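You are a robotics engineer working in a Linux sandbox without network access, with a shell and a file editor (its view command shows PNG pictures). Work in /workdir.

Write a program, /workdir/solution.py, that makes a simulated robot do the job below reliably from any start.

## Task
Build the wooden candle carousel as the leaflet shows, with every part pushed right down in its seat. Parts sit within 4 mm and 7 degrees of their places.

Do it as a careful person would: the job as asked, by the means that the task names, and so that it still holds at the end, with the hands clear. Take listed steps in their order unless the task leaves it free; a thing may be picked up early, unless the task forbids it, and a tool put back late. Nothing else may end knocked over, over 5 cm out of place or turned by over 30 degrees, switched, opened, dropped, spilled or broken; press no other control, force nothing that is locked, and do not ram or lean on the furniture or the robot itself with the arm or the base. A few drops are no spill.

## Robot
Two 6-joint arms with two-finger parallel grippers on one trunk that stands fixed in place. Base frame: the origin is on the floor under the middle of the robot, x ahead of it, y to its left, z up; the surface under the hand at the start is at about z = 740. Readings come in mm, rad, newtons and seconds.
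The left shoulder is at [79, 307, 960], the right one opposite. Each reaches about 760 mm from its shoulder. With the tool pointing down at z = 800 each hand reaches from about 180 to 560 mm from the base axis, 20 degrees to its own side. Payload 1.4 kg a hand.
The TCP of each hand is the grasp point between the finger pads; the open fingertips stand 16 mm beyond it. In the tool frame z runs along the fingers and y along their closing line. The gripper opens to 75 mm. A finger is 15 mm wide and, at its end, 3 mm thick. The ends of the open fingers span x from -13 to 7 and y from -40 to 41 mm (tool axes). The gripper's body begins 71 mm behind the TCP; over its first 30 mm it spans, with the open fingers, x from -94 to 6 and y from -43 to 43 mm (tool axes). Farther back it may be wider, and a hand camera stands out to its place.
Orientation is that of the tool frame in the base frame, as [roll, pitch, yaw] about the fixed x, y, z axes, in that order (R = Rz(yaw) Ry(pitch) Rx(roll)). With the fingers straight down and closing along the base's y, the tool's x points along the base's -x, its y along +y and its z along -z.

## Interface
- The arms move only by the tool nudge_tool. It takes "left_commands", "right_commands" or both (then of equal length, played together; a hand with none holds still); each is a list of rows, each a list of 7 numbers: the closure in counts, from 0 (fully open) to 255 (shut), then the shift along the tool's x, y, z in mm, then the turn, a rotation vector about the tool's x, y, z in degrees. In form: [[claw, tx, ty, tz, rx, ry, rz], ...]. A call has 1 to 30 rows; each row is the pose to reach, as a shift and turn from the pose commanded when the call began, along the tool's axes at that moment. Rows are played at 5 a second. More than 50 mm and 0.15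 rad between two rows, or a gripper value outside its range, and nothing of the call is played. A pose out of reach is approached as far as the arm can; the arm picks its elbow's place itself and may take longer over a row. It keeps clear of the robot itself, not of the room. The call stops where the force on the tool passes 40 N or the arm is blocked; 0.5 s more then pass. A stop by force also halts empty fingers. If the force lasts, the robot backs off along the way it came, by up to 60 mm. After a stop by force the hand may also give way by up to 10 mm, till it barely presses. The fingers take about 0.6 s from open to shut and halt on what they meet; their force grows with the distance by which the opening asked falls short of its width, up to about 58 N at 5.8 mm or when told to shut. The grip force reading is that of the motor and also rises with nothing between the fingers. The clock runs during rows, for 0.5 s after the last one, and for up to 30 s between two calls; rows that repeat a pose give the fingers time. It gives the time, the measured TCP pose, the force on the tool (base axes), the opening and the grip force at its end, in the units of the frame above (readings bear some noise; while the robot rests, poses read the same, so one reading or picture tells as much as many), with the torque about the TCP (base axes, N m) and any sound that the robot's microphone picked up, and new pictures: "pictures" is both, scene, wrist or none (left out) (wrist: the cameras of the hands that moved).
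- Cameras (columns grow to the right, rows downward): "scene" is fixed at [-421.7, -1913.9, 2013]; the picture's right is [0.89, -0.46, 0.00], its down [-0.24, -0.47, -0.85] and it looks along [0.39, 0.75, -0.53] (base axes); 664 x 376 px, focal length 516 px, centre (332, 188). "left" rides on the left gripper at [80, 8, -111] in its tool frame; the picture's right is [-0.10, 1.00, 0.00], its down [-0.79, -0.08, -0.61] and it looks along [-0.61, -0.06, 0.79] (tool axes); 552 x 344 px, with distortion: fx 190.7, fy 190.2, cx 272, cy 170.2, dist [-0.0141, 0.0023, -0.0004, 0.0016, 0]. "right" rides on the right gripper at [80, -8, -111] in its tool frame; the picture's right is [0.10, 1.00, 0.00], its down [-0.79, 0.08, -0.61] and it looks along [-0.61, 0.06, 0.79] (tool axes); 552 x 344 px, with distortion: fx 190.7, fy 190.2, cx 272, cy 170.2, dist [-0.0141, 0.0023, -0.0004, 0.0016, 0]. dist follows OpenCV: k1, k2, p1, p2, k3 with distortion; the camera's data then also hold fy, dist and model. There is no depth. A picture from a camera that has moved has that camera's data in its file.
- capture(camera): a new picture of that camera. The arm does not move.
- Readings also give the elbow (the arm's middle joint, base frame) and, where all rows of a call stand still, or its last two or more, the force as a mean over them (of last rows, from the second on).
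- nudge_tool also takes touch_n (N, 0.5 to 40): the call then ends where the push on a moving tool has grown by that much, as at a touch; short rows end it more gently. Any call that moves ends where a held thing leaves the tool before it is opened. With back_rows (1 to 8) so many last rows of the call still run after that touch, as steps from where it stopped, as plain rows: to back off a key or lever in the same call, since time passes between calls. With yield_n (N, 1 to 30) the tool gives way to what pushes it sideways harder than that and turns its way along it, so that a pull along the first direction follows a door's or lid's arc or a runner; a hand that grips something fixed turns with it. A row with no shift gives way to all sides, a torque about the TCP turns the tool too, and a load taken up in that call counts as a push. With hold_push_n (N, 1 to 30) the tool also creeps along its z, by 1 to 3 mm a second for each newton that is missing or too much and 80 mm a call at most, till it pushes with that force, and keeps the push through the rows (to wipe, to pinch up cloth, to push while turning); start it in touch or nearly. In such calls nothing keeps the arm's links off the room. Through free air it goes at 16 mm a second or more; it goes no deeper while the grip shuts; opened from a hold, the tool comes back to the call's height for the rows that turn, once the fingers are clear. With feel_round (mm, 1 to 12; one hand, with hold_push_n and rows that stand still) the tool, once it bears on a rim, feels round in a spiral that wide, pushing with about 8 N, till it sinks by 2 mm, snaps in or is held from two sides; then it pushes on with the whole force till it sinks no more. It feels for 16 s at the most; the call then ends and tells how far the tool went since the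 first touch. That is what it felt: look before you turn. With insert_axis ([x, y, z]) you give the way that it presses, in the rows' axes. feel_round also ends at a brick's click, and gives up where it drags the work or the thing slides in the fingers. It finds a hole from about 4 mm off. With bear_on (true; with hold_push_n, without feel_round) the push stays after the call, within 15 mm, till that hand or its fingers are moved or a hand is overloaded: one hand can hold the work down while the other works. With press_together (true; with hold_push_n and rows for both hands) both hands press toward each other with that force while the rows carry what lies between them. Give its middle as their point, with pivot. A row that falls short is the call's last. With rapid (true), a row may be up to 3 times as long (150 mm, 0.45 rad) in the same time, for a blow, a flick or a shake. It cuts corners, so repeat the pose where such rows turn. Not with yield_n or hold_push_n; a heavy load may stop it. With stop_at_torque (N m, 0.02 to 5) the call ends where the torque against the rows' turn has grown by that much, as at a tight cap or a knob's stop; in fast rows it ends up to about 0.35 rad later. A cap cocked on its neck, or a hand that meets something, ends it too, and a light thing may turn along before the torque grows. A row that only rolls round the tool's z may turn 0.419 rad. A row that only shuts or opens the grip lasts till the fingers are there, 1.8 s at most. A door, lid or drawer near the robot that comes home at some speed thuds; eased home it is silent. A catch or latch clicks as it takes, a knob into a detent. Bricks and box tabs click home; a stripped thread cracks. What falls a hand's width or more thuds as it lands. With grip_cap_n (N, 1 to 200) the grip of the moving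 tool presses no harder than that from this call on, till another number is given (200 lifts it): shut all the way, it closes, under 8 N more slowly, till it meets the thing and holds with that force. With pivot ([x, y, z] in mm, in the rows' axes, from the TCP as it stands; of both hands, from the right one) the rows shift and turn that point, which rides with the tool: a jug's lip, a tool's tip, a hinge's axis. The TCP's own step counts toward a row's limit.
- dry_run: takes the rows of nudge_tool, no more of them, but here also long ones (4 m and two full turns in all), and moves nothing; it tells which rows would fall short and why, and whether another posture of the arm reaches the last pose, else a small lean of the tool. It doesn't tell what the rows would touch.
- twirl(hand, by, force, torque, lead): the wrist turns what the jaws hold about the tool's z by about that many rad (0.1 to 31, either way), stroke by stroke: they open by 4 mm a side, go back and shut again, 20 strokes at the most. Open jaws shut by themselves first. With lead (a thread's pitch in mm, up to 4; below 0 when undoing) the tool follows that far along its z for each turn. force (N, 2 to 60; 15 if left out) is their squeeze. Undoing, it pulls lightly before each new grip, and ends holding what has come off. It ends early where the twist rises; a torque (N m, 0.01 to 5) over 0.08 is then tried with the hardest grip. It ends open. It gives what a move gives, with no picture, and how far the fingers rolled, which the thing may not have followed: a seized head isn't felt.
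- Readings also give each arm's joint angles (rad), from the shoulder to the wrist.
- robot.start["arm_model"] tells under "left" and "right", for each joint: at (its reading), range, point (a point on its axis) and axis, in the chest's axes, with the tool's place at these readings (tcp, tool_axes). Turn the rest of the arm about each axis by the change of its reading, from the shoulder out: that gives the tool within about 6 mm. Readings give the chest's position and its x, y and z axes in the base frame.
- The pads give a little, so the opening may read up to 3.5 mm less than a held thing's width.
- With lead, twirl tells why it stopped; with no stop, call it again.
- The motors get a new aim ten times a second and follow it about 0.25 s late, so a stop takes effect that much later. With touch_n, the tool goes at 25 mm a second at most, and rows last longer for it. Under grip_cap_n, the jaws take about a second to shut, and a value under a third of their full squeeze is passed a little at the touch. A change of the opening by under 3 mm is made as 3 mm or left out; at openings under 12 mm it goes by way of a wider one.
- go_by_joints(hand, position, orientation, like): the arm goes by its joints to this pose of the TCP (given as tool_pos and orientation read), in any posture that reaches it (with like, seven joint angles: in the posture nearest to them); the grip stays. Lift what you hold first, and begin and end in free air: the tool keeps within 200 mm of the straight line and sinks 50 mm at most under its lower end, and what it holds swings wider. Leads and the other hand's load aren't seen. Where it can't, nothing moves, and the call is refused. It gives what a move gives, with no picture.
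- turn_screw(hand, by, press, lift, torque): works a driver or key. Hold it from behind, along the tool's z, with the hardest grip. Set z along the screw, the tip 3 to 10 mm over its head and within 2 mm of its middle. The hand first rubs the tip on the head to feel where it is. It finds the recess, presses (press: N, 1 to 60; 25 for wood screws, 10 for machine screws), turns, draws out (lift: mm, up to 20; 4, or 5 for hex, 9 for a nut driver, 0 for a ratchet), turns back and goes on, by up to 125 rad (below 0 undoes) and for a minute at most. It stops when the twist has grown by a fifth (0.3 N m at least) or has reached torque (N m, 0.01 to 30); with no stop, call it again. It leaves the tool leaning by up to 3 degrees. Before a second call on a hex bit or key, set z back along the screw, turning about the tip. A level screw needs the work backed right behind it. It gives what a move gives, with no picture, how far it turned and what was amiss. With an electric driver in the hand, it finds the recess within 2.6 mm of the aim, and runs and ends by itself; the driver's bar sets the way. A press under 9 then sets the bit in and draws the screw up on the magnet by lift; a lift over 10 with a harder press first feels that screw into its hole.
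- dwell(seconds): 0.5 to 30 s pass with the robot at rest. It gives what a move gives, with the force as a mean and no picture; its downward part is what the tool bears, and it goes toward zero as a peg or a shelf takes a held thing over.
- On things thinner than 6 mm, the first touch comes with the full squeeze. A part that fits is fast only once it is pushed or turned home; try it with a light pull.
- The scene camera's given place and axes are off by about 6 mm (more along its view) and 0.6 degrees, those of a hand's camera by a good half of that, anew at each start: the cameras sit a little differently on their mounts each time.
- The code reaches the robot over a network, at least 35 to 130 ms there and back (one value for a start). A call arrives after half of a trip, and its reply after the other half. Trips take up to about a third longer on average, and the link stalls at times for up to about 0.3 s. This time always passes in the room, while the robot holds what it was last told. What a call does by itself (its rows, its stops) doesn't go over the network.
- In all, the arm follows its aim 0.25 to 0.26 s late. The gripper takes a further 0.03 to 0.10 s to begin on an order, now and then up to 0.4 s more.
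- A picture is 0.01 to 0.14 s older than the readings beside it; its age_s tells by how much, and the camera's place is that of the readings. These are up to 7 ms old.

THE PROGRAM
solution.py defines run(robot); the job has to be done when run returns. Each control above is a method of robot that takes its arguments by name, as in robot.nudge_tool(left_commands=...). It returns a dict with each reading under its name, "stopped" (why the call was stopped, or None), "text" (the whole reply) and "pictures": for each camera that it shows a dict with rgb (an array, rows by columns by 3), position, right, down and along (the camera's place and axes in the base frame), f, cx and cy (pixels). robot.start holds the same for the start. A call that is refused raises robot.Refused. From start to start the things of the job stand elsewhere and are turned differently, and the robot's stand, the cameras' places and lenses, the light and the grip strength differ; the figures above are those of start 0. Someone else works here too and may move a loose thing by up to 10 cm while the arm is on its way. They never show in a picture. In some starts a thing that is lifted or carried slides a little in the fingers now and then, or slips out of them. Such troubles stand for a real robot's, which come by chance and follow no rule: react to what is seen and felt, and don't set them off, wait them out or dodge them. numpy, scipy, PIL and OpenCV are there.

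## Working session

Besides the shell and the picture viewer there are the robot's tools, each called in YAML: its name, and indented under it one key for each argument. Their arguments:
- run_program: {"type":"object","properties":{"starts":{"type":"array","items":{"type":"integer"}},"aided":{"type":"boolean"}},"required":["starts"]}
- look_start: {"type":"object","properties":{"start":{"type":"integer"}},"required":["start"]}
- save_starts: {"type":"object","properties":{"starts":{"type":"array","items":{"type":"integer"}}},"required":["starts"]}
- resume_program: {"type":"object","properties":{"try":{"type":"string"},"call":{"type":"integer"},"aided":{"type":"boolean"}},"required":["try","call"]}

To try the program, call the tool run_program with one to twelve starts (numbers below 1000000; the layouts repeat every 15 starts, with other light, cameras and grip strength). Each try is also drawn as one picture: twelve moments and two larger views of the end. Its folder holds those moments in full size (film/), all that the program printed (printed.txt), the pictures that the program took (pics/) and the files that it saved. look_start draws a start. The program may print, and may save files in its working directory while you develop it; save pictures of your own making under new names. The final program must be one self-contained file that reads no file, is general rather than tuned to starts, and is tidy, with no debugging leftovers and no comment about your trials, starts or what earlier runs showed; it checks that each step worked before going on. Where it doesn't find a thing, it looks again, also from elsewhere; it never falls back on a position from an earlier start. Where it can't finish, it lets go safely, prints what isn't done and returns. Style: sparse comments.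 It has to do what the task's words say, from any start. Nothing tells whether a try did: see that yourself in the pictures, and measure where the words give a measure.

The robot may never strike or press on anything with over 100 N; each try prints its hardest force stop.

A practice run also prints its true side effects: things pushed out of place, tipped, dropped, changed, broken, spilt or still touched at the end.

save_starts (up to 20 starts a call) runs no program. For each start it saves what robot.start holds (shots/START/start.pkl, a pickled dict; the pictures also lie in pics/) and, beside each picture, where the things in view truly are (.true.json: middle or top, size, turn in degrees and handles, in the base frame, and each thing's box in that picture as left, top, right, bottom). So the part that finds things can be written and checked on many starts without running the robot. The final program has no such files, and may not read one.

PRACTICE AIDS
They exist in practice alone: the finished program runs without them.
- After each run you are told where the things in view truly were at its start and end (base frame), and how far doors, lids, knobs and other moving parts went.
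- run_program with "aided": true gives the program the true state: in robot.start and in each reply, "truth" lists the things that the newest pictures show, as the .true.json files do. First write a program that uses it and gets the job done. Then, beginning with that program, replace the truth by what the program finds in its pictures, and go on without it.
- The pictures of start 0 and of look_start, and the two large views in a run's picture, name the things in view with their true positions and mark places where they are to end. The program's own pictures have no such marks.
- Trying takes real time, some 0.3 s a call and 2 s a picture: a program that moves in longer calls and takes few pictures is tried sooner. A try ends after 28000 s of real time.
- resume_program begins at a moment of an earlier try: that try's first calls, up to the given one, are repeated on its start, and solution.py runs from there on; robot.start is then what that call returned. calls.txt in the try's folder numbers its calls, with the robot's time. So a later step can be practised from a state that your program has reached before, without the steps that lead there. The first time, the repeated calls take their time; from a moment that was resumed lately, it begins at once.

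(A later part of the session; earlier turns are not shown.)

```bash
cd /workdir; ls; wc -l src/*.py dev/*.py
```

```text
dev
pics
runs
shots
solution.py
src
start0
v
    93 src/00_head.py
   181 src/05_shape.py
   125 src/10_arm.py
   122 src/12_motion.py
    67 src/15_parts.py
   130 src/20_view.py
   101 src/30_calib.py
   118 src/35_fit.py
   146 src/40_world.py
   144 src/45_room.py
   141 src/50_grasps.py
    96 src/55_plan.py
    34 src/60_survey.py
   180 src/62_find.py
    13 dev/an1.py
    31 dev/an2.py
    51 dev/an3.py
    63 dev/an4.py
    59 dev/an5.py
    79 dev/an6.py
    13 dev/an7.py
    12 dev/an8.py
    21 dev/cam.py
    56 dev/closeups.py
    70 dev/dims.py
    29 dev/fake.py
     6 dev/fake2.py
    15 dev/hand1.py
    41 dev/kin.py
    15 dev/ld.py
    28 dev/lib0.py
    46 dev/lib1.py
   222 dev/lib2.py
    19 dev/maps.py
    26 dev/mk7.py
    12 dev/mont.py
    13 dev/plot.py
     8 dev/r0.py
    21 dev/r1.py
    21 dev/rect.py
   118 dev/sfm.py
    10 dev/sh.py
    18 dev/sv.py
    11 dev/t_cal.py
    25 dev/t_find.py
    11 dev/t_holds.py
    15 dev/t_plan.py
    13 dev/t_plan2.py
    15 dev/top.py
    13 dev/topv.py
    12 dev/truths.py
    17 dev/vis.py
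    15 dev/x_trees.py
  2961 total
```

```bash
cd /workdir; cat src/00_head.py src/05_shape.py src/10_arm.py src/12_motion.py
```

```text
"""Builds the candle carousel: spindle, turntable, trees, pillars, candles, crossbar, hub, vanes."""
import copy
import functools
import itertools

import cv2
import numpy as np
from scipy import ndimage
from scipy.linalg import block_diag
from scipy.spatial import ConvexHull, cKDTree
from scipy.spatial.transform import Rotation

UP = np.array([0.0, 0.0, 1.0])
EX, EY = np.eye(3)[:2]
DEG = np.pi / 180
TABLE = 740.0
SIDES = ("left", "right")
RANDOM = np.random.default_rng(0)


# ---------------------------------------------------------------- geometry

def unit(v):
    v = np.asarray(v, float)
    return v / np.maximum(np.linalg.norm(v, axis=-1, keepdims=True), 1e-12)


def norm(v):
    return np.sqrt((np.asarray(v, float) ** 2).sum(-1))


def skew(v):
    m = np.zeros(v.shape[:-1] + (3, 3))
    m[..., 2, 1], m[..., 0, 2], m[..., 1, 0] = v[..., 0], v[..., 1], v[..., 2]
    return m - m.swapaxes(-1, -2)


def rotation(v):
    v = np.asarray(v, float)
    a = np.maximum(norm(v), 1e-12)[..., None, None]
    k = skew(v) / a
    return np.eye(3) + np.sin(a) * k + (1 - np.cos(a)) * (k @ k)


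def rotvec(R):
    return Rotation.from_matrix(R.reshape(-1, 3, 3)).as_rotvec().reshape(R.shape[:-1])


def pose(p=(0, 0, 0), R=np.eye(3)):
    p = np.asarray(p, float)
    T = np.zeros(np.broadcast_shapes(p.shape[:-1], R.shape[:-2]) + (4, 4))
    T[..., :3, :3], T[..., :3, 3], T[..., 3, 3] = R, p, 1
    return T


def turn(axis, angle):
    return pose(R=rotation(np.multiply.outer(angle, axis)))


def inv(T):
    Rt = T[..., :3, :3].swapaxes(-1, -2)
    return pose(-(Rt @ T[..., :3, 3:])[..., 0], Rt)


def apply(T, P):
    P = np.asarray(P, float)
    if P.ndim == 1:
        return T[..., :3, :3] @ P + T[..., :3, 3]
    return P @ T[..., :3, :3].swapaxes(-1, -2) + T[..., None, :3, 3]


def moved(T, twist):
    """T shifted and turned about its own origin, along the outer axes."""
    return pose(T[..., :3, 3] + twist[..., :3], rotation(twist[..., 3:]) @ T[..., :3, :3])


def offset(T, origin):
    return np.concatenate([T[..., :3, 3] - origin[..., :3, 3],
                           rotvec(T[..., :3, :3] @ origin[..., :3, :3].swapaxes(-1, -2))], -1)


def shifted(T, d):
    return pose(d) @ T


def wrap(a):
    return (a + np.pi) % (2 * np.pi) - np.pi


def aimed(heading, tilt):
    """Tool orientation with level jaws, the fingers leaning by tilt toward heading."""
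    return turn(UP, heading) @ turn(EY, np.pi - np.asarray(tilt))



# ---------------------------------------------------------------- shapes

WOOD, RED, GREEN, WHITE, BLACK = range(5)
FAR = 30.0


def ring(radius, spacing):
    a = np.linspace(0, 2 * np.pi, max(int(2 * np.pi * radius / spacing), 8), endpoint=False)
    return np.c_[np.cos(a), np.sin(a), 0 * a]


def between(a, b, spacing):
    n = int(norm(np.subtract(b, a)) / spacing) + 1
    return np.add(a, np.outer((np.arange(n) + 0.5) / n, np.subtract(b, a)))


def table_of(*columns):
    n = max(len(c) for c in columns if np.ndim(c) == 2)
    return np.hstack([np.broadcast_to(c, (n, np.shape(c)[-1] if np.ndim(c) else 1)) for c in columns])


class Round:
    """A convex turned solid, given by its (radius, height) pairs from below.

    Rows of edges: place, direction, the two faces' normals, colour, is it a hole's rim.
    Rows of flanks: place on the axis, radius, normal (outward, upward), colour.
    """

    def __init__(self, profile, colour=WOOD, at=(0, 0)):
        outline = np.array([(0, profile[0][1]), *profile, (0, profile[-1][1])], float)
        normals = unit(np.diff(outline, axis=0)[:, ::-1] * [1, -1])
        at, widest = np.array([*at, 0.0]), outline[:, 0].max()
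        spacing, around = 1.5 + widest / 30, ring(1, 2 * np.arccos(widest / (widest + 0.2)))
        self.planes, self.edges, self.flanks, self.surface = [], [], [], []
        for k, (a, b) in enumerate(itertools.pairwise(outline)):
            n, before = normals[k], normals[k - 1]
            sides = (around if abs(n[0]) > 1e-6 else around[:1]) * n[0] + UP * n[1]
            self.planes.append(table_of(sides, -(sides @ at + n @ a)[:, None]))
            self.surface += [at + ring(r, 3) * r + UP * z for r, z in between(a, b, 3)]
            if k:
                out = ring(a[0], spacing)
                self.edges.append(table_of(at + out * a[0] + UP * a[1], np.cross(UP, out),
                                           out * before[0] + UP * before[1], out * n[0] + UP * n[1], colour, 0))
            if abs(n[0]) > 1e-6:
                r, z = between(a, b, spacing).T
                self.flanks.append(table_of(at + np.outer(z, UP), r[:, None], n, colour))
        self.corners = np.concatenate([at + around * r + UP * z for r, z in profile])


class Block:
    """The convex hull of some corners."""

    def __init__(self, corners, colour=WOOD):
        self.corners = np.array(corners, float)
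        hull = ConvexHull(self.corners)
        self.planes, self.edges, self.flanks, self.surface = [np.unique(hull.equations.round(4), axis=0)], [], [], []
        for f, (corner, normal) in enumerate(zip(self.corners[hull.simplices], hull.equations[:, :3])):
            for k, g in enumerate(hull.neighbors[f]):
                a, b, other = corner[k - 1], corner[k - 2], hull.equations[g, :3]
                if g > f and normal @ other < 0.999:
                    self.edges.append(table_of(between(a, b, 1.5 + norm(b - a) / 80), unit(b - a), normal, other, colour, 0))
                    self.surface.append(between(a, b, 3))
            self.surface += [between(corner[0] + t * (corner[1] - corner[0]), corner[0] + t * (corner[2] - corner[0]), 4)
                             for t in between([0], [1], 4 / norm(corner - corner[0]).max())[:, 0]]


def box(x, y, z, colour=WOOD):
    return Block(list(itertools.product(x, y, z)), colour)


def round_hole(centre, radius, colour=WOOD):
    out = ring(radius, 1.2)
    return table_of(centre + out * radius, np.cross(UP, out), UP, -out, colour, 1)


def square_hole(seat, width, colour=WOOD):
    sides = [(seat @ turn(UP, k * np.pi / 2))[:3, :3].T for k in range(4)]
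    return np.concatenate([table_of(seat[:3, 3] + between(x - y, x + y, 2.4 / width) * width / 2, y, UP, -x, colour, 1)
                           for x, y, _ in sides])


def thinned(P, spacing):
    cells = np.floor(P / spacing).astype(np.int64) @ [1, 1 << 20, 1 << 40]
    return P[np.unique(cells, return_index=True)[1]]


class Shape:
    """A union of convex solids, with the rims of its holes."""

    def __init__(self, solids, holes=()):
        self.solids = [np.concatenate(s.planes).astype(np.float32) for s in solids]
        self.hulls = [s.corners for s in solids]
        self.corners = np.concatenate(self.hulls)
        self.middle = (self.corners.min(0) + self.corners.max(0)) / 2
        self.radius = norm(self.corners - self.middle).max()
        self.flanks = np.concatenate([np.zeros((0, 7))] + [f for s in solids for f in s.flanks])
        edges = np.concatenate([e for s in solids for e in s.edges] + list(holes))
        self.edges = edges[self.distance(edges[:, :3]) > -0.4]
        surface = np.concatenate([p for s in solids for p in s.surface] + [self.corners])
        self.surface = thinned(surface[self.distance(surface) > -0.4], 2.5)

    def distance(self, P):
        """How far P lies outside, at the least."""
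        flat = np.ascontiguousarray(P.reshape(-1, 3).T, np.float32)
        return np.min([(s[:, :3] @ flat + s[:, 3:]).max(0) for s in self.solids], 0).reshape(P.shape[:-1])

    def field(self):
        cell = max(1.0, self.radius / 50)
        low = self.corners.min(0) - FAR
        axes = [np.arange(a, b + cell, cell) for a, b in zip(low, self.corners.max(0) + FAR)]
        slices = [self.distance(np.stack(np.meshgrid(x, *axes[1:], indexing="ij"), -1)[0]) for x in axes[0]]
        return low.astype(np.float32), cell, np.minimum(slices, FAR).astype(np.float16)

    def gap(self, P):
        """The same from a table, and no farther than FAR."""
        low, cell, values = self.field
        k = ((P - low) * np.float32(1 / cell) + np.float32(0.5)).astype(np.int32)
        return values.ravel()[np.ravel_multi_index(np.moveaxis(k, -1, 0), values.shape, mode="clip")]

    def hides(self, eye, P, margin=-0.4):
        """Whether the shape, grown by margin, lies between the eye and P."""
        hidden = np.zeros(len(P), bool)
        d = P - eye
        t = np.clip(d @ (self.middle - eye) / (d * d).sum(1), 0, 1)
        near = np.nonzero(norm(eye + d * t[:, None] - self.middle) < self.radius + margin + 1)[0]
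        d = np.ascontiguousarray(d[near].T, np.float32)
        for s in self.solids if len(near) else ():
            slope = s[:, :3] @ d
            cross = (margin - s[:, 3] - s[:, :3] @ eye).astype(np.float32)[:, None] / np.where(slope == 0, 1e-9, slope)
            hidden[near] |= np.where(slope < 0, cross, 0).max(0, initial=0) < np.where(slope >= 0, cross, 1).min(0, initial=1)
        return hidden

    def outline(self, eye):
        """Edges as seen from eye: place, direction, outward, colour, kind (0 outline, 1 hole's rim, 2 crease)."""
        e = self.edges
        first, second = (((eye - e[:, :3]) * e[:, k:k + 3]).sum(1) > 0 for k in (6, 9))
        rim = e[:, 13] > 0
        crease = first & second & ~rim & ((e[:, 6:9] * e[:, 9:12]).sum(1) < 0.6)
        keep = np.where(rim, first, (first != second) | crease)
        rows = [np.c_[e[:, :6], np.where(rim[:, None], e[:, 9:12], e[:, 6:9] + e[:, 9:12]), e[:, 12], rim + 2 * crease][keep]]
        f = self.flanks
        to_eye = eye - f[:, :3]
        cosine = (f[:, 3] - f[:, 5] / f[:, 4] * to_eye[:, 2]) / np.maximum(norm(to_eye[:, :2]), 1e-6)
        f, to_eye, cosine = (a[abs(cosine) < 0.98] for a in (f, to_eye, cosine))
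        for side in (-1, 1):
            a = np.arctan2(to_eye[:, 1], to_eye[:, 0]) + side * np.arccos(cosine)
            out = np.c_[np.cos(a), np.sin(a), 0 * a]
            rows.append(np.c_[f[:, :3] + out * f[:, 3:4], UP * f[:, 4:5] - out * f[:, 5:6],
                              out * f[:, 4:5] + UP * f[:, 5:6], f[:, 6], 0 * a])
        return np.concatenate(rows)


def wedge(*sections):
    """A piece of the finger: sections of (z, least x, thickness), its pad in the plane y = 0."""
    return Block([(x, y, z) for z, back, thick in sections for x in (back, 6.5) for y in (0, thick)], BLACK)


FINGER = Shape([wedge((16, -5, 2.5), (2, -13, 3.5), (-18, -32, 7.5)),
                wedge((-18, -32, 7.5), (-44, -58, 19), (-55, -74, 25), (-71, -74, 25)),
                wedge((-55, -74, 25), (-60, -95, 25), (-71, -95, 25))])
PALM = Shape([box((-95, 6.5), (-43, 43), (-92, -62), BLACK), box((-97, -60), (-25, 25), (-111, -90), BLACK),
              Round([(30, -205), (30, -90)], BLACK, (-45, 0))])
CAMERA = Shape([Block([(x, y, z) for x, z in ((82, -105), (101, -124), (86, -137), (67, -120)) for y in (-22, 22)], BLACK),
                box((-20, 70), (-12, 12), (-129, -119), BLACK)])


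def hand_bodies(T, opening):
    """Shapes and places of the two fingers, the palm and the camera."""
    half = pose([0, opening / 2, 0])
    return [(FINGER, T @ half), (FINGER, T @ np.diag([1, -1, 1, 1]) @ half), (PALM, T), (CAMERA, T)]


def hides(bodies, eye, P, margin):
    hidden = np.zeros(len(P), bool)
    for shape, T in bodies:
        back = inv(T)
        hidden |= shape.hides(apply(back, eye), apply(back, P), margin)
    return hidden

# ---------------------------------------------------------------- arm

JOINTS = [0, 1, 3, 4, 5, 6]
# Errors of an arm: joint zeros, sag per N m, play by last motion, play by load, the arm's mounting,
# link lengths, the camera's mounting, its lens, and what is left over in the present posture.
ZERO, SAG, PLAY, LOAD, STAND, LINK, MOUNT, LENS, REST = (
    slice(a, b) for a, b in itertools.pairwise((0, 6, 12, 18, 24, 30, 33, 39, 42, 48)))
ERRORS = 48
ERROR_MEAN = np.zeros(ERRORS)
ERROR_MEAN[SAG] = 0, 7e-4, 4e-4, 5e-3, 6e-3, 5e-3
ERROR_MEAN[PLAY] = 2.7e-3, 6e-4, 1e-4, 1e-4, 1.2e-3, 8e-4
ERROR_MEAN[LOAD] = 0, 5e-4, 0, 1e-3, 1e-3, 1e-3
ERROR_SPREAD = np.r_[0.015, 0.012, 0.012, 0.04, 0.04, 0.04, 1e-6, 2e-4, 5e-4, 2e-3, 3e-3, 2e-3, [4e-4] * 6,
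                     1e-6, 1e-3, 1e-6, [1e-3] * 3, 4, 4, 4, 0.012, 0.012, 1e-6, [2e-3] * 3,
                     [2.5] * 3, [0.004] * 3, 0.006, 0.6, 0.6, [0.3] * 3, [1.2e-3] * 3]


class Chain:
    """Kinematics of one arm, with the errors between its motors and its hand."""

    def __init__(self, start, side):
        model, chest = start["arm_model"][side], np.array(start["chest position"])
        self.side, self.sign = side, 1 if side == "left" else -1
        self.at = np.array(model["at"])[JOINTS]
        self.low, self.high = np.array(model["range"])[JOINTS].T
        self.points = np.array(model["point"])[JOINTS] + chest
        self.axes = unit(np.array(model["axis"])[JOINTS])
        self.tool = pose(np.array(model["tcp"]) + chest,
                         Rotation.from_matrix(np.array(model["tool_axes"]).T).as_matrix())
        roll = self.tool[:3, 2]
        wrist = self.points[5] + roll * ((self.points[4] - self.points[5]) @ roll)
        self.wrist = apply(inv(self.tool), wrist)
        self.reach0 = norm((self.points[1] - self.points[0])[:2])
        self.links = norm(np.diff([*self.points[1:4], wrist], axis=0))
        self.plain0 = self.plain_angles(self.tool)[0]
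        self.sense = np.sign(np.diag(self.plain_angles(self.fk(self.at + 0.01 * np.eye(6)))[0] - self.plain0))
        along = unit([-0.6095, -0.0600 * self.sign, 0.7906])
        right = unit(np.cross([-0.7868, -0.0770 * self.sign, -0.6123], along))
        self.mount0 = pose([80, 8.2 * self.sign, -111], np.array([right, np.cross(along, right), along]).T)
        self.error = ERROR_MEAN.copy()

    def frames(self, q):
        q = np.asarray(q, float)
        R = rotation((q - self.at)[..., None] * self.axes)
        steps = pose(self.points - (R @ self.points[..., None])[..., 0], R)
        for j in range(1, 6):
            steps[..., j, :, :] = steps[..., j - 1, :, :] @ steps[..., j, :, :]
        points = (steps[..., :3, :3] @ self.points[..., None])[..., 0] + steps[..., :3, 3]
        axes = (steps[..., :3, :3] @ self.axes[..., None])[..., 0]
        return points, axes, steps[..., 5, :, :] @ self.tool

    def fk(self, q):
        return self.frames(q)[2]

    def jacobian(self, q, point=None):
        points, axes, T = self.frames(q)
        return np.c_[np.cross(axes, (T[:3, 3] if point is None else point) - points), axes].T

    def plain_angles(self, T):
        w = apply(T, self.wrist) - [*self.points[0, :2], self.points[1, 2]]
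        azimuth = np.arctan2(w[..., 1], w[..., 0])
        R = rotation(np.multiply.outer(-azimuth, UP)) @ T[..., :3, :3]
        pitch = np.arctan2(R[..., 0, 2], -R[..., 2, 2])
        a, b, c = self.links
        r = np.hypot(w[..., 0], w[..., 1]) - self.reach0 - c * np.sin(pitch)
        z = w[..., 2] + c * np.cos(pitch)
        bend = (r * r + z * z - a * a - b * b) / (2 * a * b)
        elbow = np.arccos(np.clip(bend, -1, 1))
        upper = np.arctan2(z, r) + np.arctan2(b * np.sin(elbow), a + b * np.cos(elbow))
        angles = [azimuth, upper, elbow, pitch - upper + elbow, np.arcsin(np.clip(R[..., 1, 2], -1, 1)),
                  np.arctan2(R[..., 1, 0], R[..., 1, 1])]
        return np.stack(angles, -1), bend

    def ik(self, T):
        """Joint angles, and the least room (rad) that they leave to a limit; below 0 is out of reach."""
        angles, bend = self.plain_angles(T)
        q = self.at + self.sense * (angles - self.plain0)
        room = np.minimum(q - self.low, self.high - q).min(-1)
        return q, np.minimum(room, np.where(bend < 1, 0.5 * (angles[..., 2] - 0.2), 0.9 - bend))

    def weight_torque(self, q):
        P, axes, T = self.frames(q)
        masses = [(P[..., 1, :] + P[..., 2, :]) / 2, (P[..., 2, :] + P[..., 3, :]) / 2,
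                  (P[..., 3, :] + P[..., 4, :]) / 2, P[..., 5, :], apply(T, [-35.0, 0, -100])]
        torque = 0
        for k, (centre, kg) in enumerate(zip(masses, (1.3, 1.0, 0.45, 0.4, 0.8))):
            moment = (np.cross(centre[..., None, :] - P, -UP) * axes).sum(-1)
            torque = torque + 9.81e-3 * kg * moment * (np.arange(6) <= k + 1)
        return torque

    def hand(self, q, play=0, error=None, load=0):
        """Where the tool truly is at these motor angles."""
        e = self.error if error is None else error
        torque = self.weight_torque(q) + load
        P, _, T = self.frames(q + e[..., ZERO] + e[..., SAG] * torque + e[..., PLAY] * play
                              + e[..., LOAD] * np.tanh(torque / 0.1))
        T = shifted(T, (np.diff(P[..., 1:5, :], axis=-2) * e[..., LINK, None]).sum(-2))
        stand = pose(self.points[0])
        return moved(moved(stand, e[..., STAND]) @ inv(stand) @ T, e[..., REST])

    def mount(self, error=None):
        return moved(self.mount0, (self.error if error is None else error)[..., MOUNT])

    def solve(self, T, rounds=1):
        """Motor angles that truly bring the tool to T, and their room."""
        q, room = self.ik(T)
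        for _ in range(rounds):
            q, room = self.ik(T @ inv(self.hand(q)) @ self.fk(q))
        return q, room

    def error_jacobian(self, q, play, camera):
        e = self.error + np.r_[np.zeros((1, ERRORS)), 1e-5 * np.eye(ERRORS)]
        T = self.hand(q, play, e) @ (self.mount(e) if camera else np.eye(4))
        return offset(T[1:], T[0]).T / 1e-5

    def motor_angles(self, reading):
        """Joint readings, refined by the finer reading of the tool's place."""
        q = np.array(reading[self.side + "_joint angles"])[JOINTS]
        T = pose(reading[self.side + "_tool_pos"],
                 Rotation.from_euler("xyz", reading[self.side + "_orientation"]).as_matrix())
        w = np.r_[[1 / 0.08] * 3, [1 / 4e-4] * 3]
        J = self.jacobian(q) * w[:, None]
        return q + np.linalg.solve(J.T @ J + np.eye(6) / 4e-4 ** 2, J.T @ (w * offset(T, self.fk(q))))


# The joints are springs with friction: N mm per rad, and how far they trail their aim.
STIFFNESS = np.array([80, 80, 80, 10, 10, 10]) * 1e3
DRAG = np.array([4.2, 14.5, 8, 10, 6.5, 6.5]) * 1e-3
STEP_SPREAD = np.array([1.5, 3.5, 3.5, 3.3, 2.3, 3]) * 1e-3
OPEN = 75.0


class Stopped(Exception):
    pass


class Arm(Chain):
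    """Moves one arm by its joints."""

    def __init__(self, robot, side):
        super().__init__(robot.start, side)
        self.robot, self.other, self.claw = robot, None, 0
        self.q = self.aim = self.motor_angles(robot.start)
        self.play, self.bias, self.load = np.zeros(6), np.zeros(6), np.zeros(6)
        self.read(robot.start)

    @property
    def place(self):
        return self.hand(self.q, self.play, load=self.load)

    def read(self, reply):
        q = self.motor_angles(reply)
        if abs(q - self.q).max() > 8e-4:
            lag = q - self.aim - self.bias
            self.q, self.play = q, np.tanh(lag / 0.002)
            self.load = (lag - np.clip(lag, -1.5 * DRAG, 1.5 * DRAG)) * STIFFNESS / 1000
        self.opening, self.reply = reply[self.side + "_grip_width"], reply

    def send(self, aims, claws=None, **options):
        claws = np.broadcast_to(self.claw if claws is None else claws, len(aims))
        steps = [self.path(pair, 44) for pair in itertools.pairwise([self.aim, *aims])]
        aims, claws = np.concatenate(steps), np.repeat(claws, [len(s) for s in steps])
        for k in range(0, len(aims), 30):
            T = inv(self.fk(self.aim)) @ self.fk(aims[k:k + 30])
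            rows = np.c_[claws[k:k + 30], T[:, :3, 3], rotvec(T[:, :3, :3]) / DEG]
            reply = self.robot.nudge_tool(**{self.side + "_commands": rows.tolist()}, **options)
            self.aim, self.claw = aims[k:k + 30][-1], claws[k:k + 30][-1]
            self.read(reply)
            self.other.read(reply)
            if reply["stopped"]:
                raise Stopped(reply["stopped"])

    def lead(self, Q):
        """Aims that make the joints follow Q in spite of their friction."""
        at, sense, aims = self.q, np.zeros(6), []
        for q in Q:
            go = abs(q - at) > 1.5e-3
            at, sense = np.where(go, q, at), np.where(go, np.sign(q - at), sense)
            aims.append(q + sense * DRAG - self.bias)
        return np.array(aims), sense

    def follow(self, Q, push=None, claws=None, **options):
        """Goes along motor angles, a row each. push is the force (N) on a point that each row adds."""
        aims, sense = self.lead(Q)
        if push is not None:
            aims = aims + [self.jacobian(q, p)[:3].T @ f / STIFFNESS for q, p, f in zip(Q, *push)]
        self.send(aims, claws, **options)
        return sense

    def path(self, corners, step):
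        """Rows through these motor angles."""
        rows = []
        for a, b in itertools.pairwise(corners):
            T = self.fk(np.linspace(a, b, 21))
            d = offset(T[1:], T[:-1])
            count = int(20 * max(norm(d[:, :3]).max() / step, norm(d[:, 3:]).max() / min(0.13, step / 300))) + 1
            rows += list(np.linspace(a, b, count + 1)[1:])
        return rows

    def line(self, T, step):
        """Motor angles along the straight way to T."""
        start = self.place
        d = offset(T, start)
        count = int(max(norm(d[:3]) / step, norm(d[3:]) / min(0.1, step / 100))) + 1
        Q, _ = self.solve(moved(start, np.linspace(0, 1, count + 1)[1:, None] * d), 2)
        return list(Q)

    def move(self, Q, **options):
        """Goes through free air, and learns from where it ends how the joints lie off their aims."""
        start = self.q
        sense = self.follow([*Q, Q[-1]], **options)
        sure = (abs(Q[-1] - start) > 0.02) & (sense == np.sign(Q[-1] - start))
        self.bias = self.bias + 0.25 * sure * np.clip(self.q - Q[-1], -0.01, 0.01)

    def step(self, change):
        """Moves some joints a little, while friction holds the others."""
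        self.send([self.q + change + np.sign(change) * DRAG - self.bias] * 2)

    def home_in(self, point, target, height, tolerance):
        """Brings a point of the tool to where the shoulder alone would lower it, by about height, onto target."""
        for _ in range(9):
            p = apply(self.place, point)
            J = self.jacobian(self.q, p)[:3]
            level = (J - np.outer(J[:, 1], J[2] / J[2, 1]))[:2].T
            levers = norm(level) + 1e-6
            pairs = [list(pair) for pair in itertools.combinations((0, 2, 3, 4), 2)]
            joints = [1] + min(pairs, key=lambda k: (STEP_SPREAD[k] * levers[k] + 40 / levers[k]).sum()
                               / (abs(np.linalg.det(unit(level[k]))) + 1e-6))
            change = np.zeros(6)
            change[joints] = np.linalg.solve(J[:, joints], target - p)
            miss, sink = change * levers, -change[1] * J[2, 1]
            change[abs(miss) < tolerance] = 0
            if abs(sink - height) > 1.2 + 0.3 * height:
                change[1] = (height - sink) / J[2, 1]
            if not change.any():
                break
            self.step(change)
        return norm(miss)

    def grip(self, opening, force=None, rows=1):
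        claw = 255 * (1 - np.clip(opening, 0, OPEN) / OPEN)
        self.send([self.aim] * rows, claw, **({} if force is None else {"grip_cap_n": force}))

    def view(self):
        picture = self.robot.capture(camera=self.side)["pictures"][self.side]
        return View(picture, self, self.q, self.play, self.opening)
```

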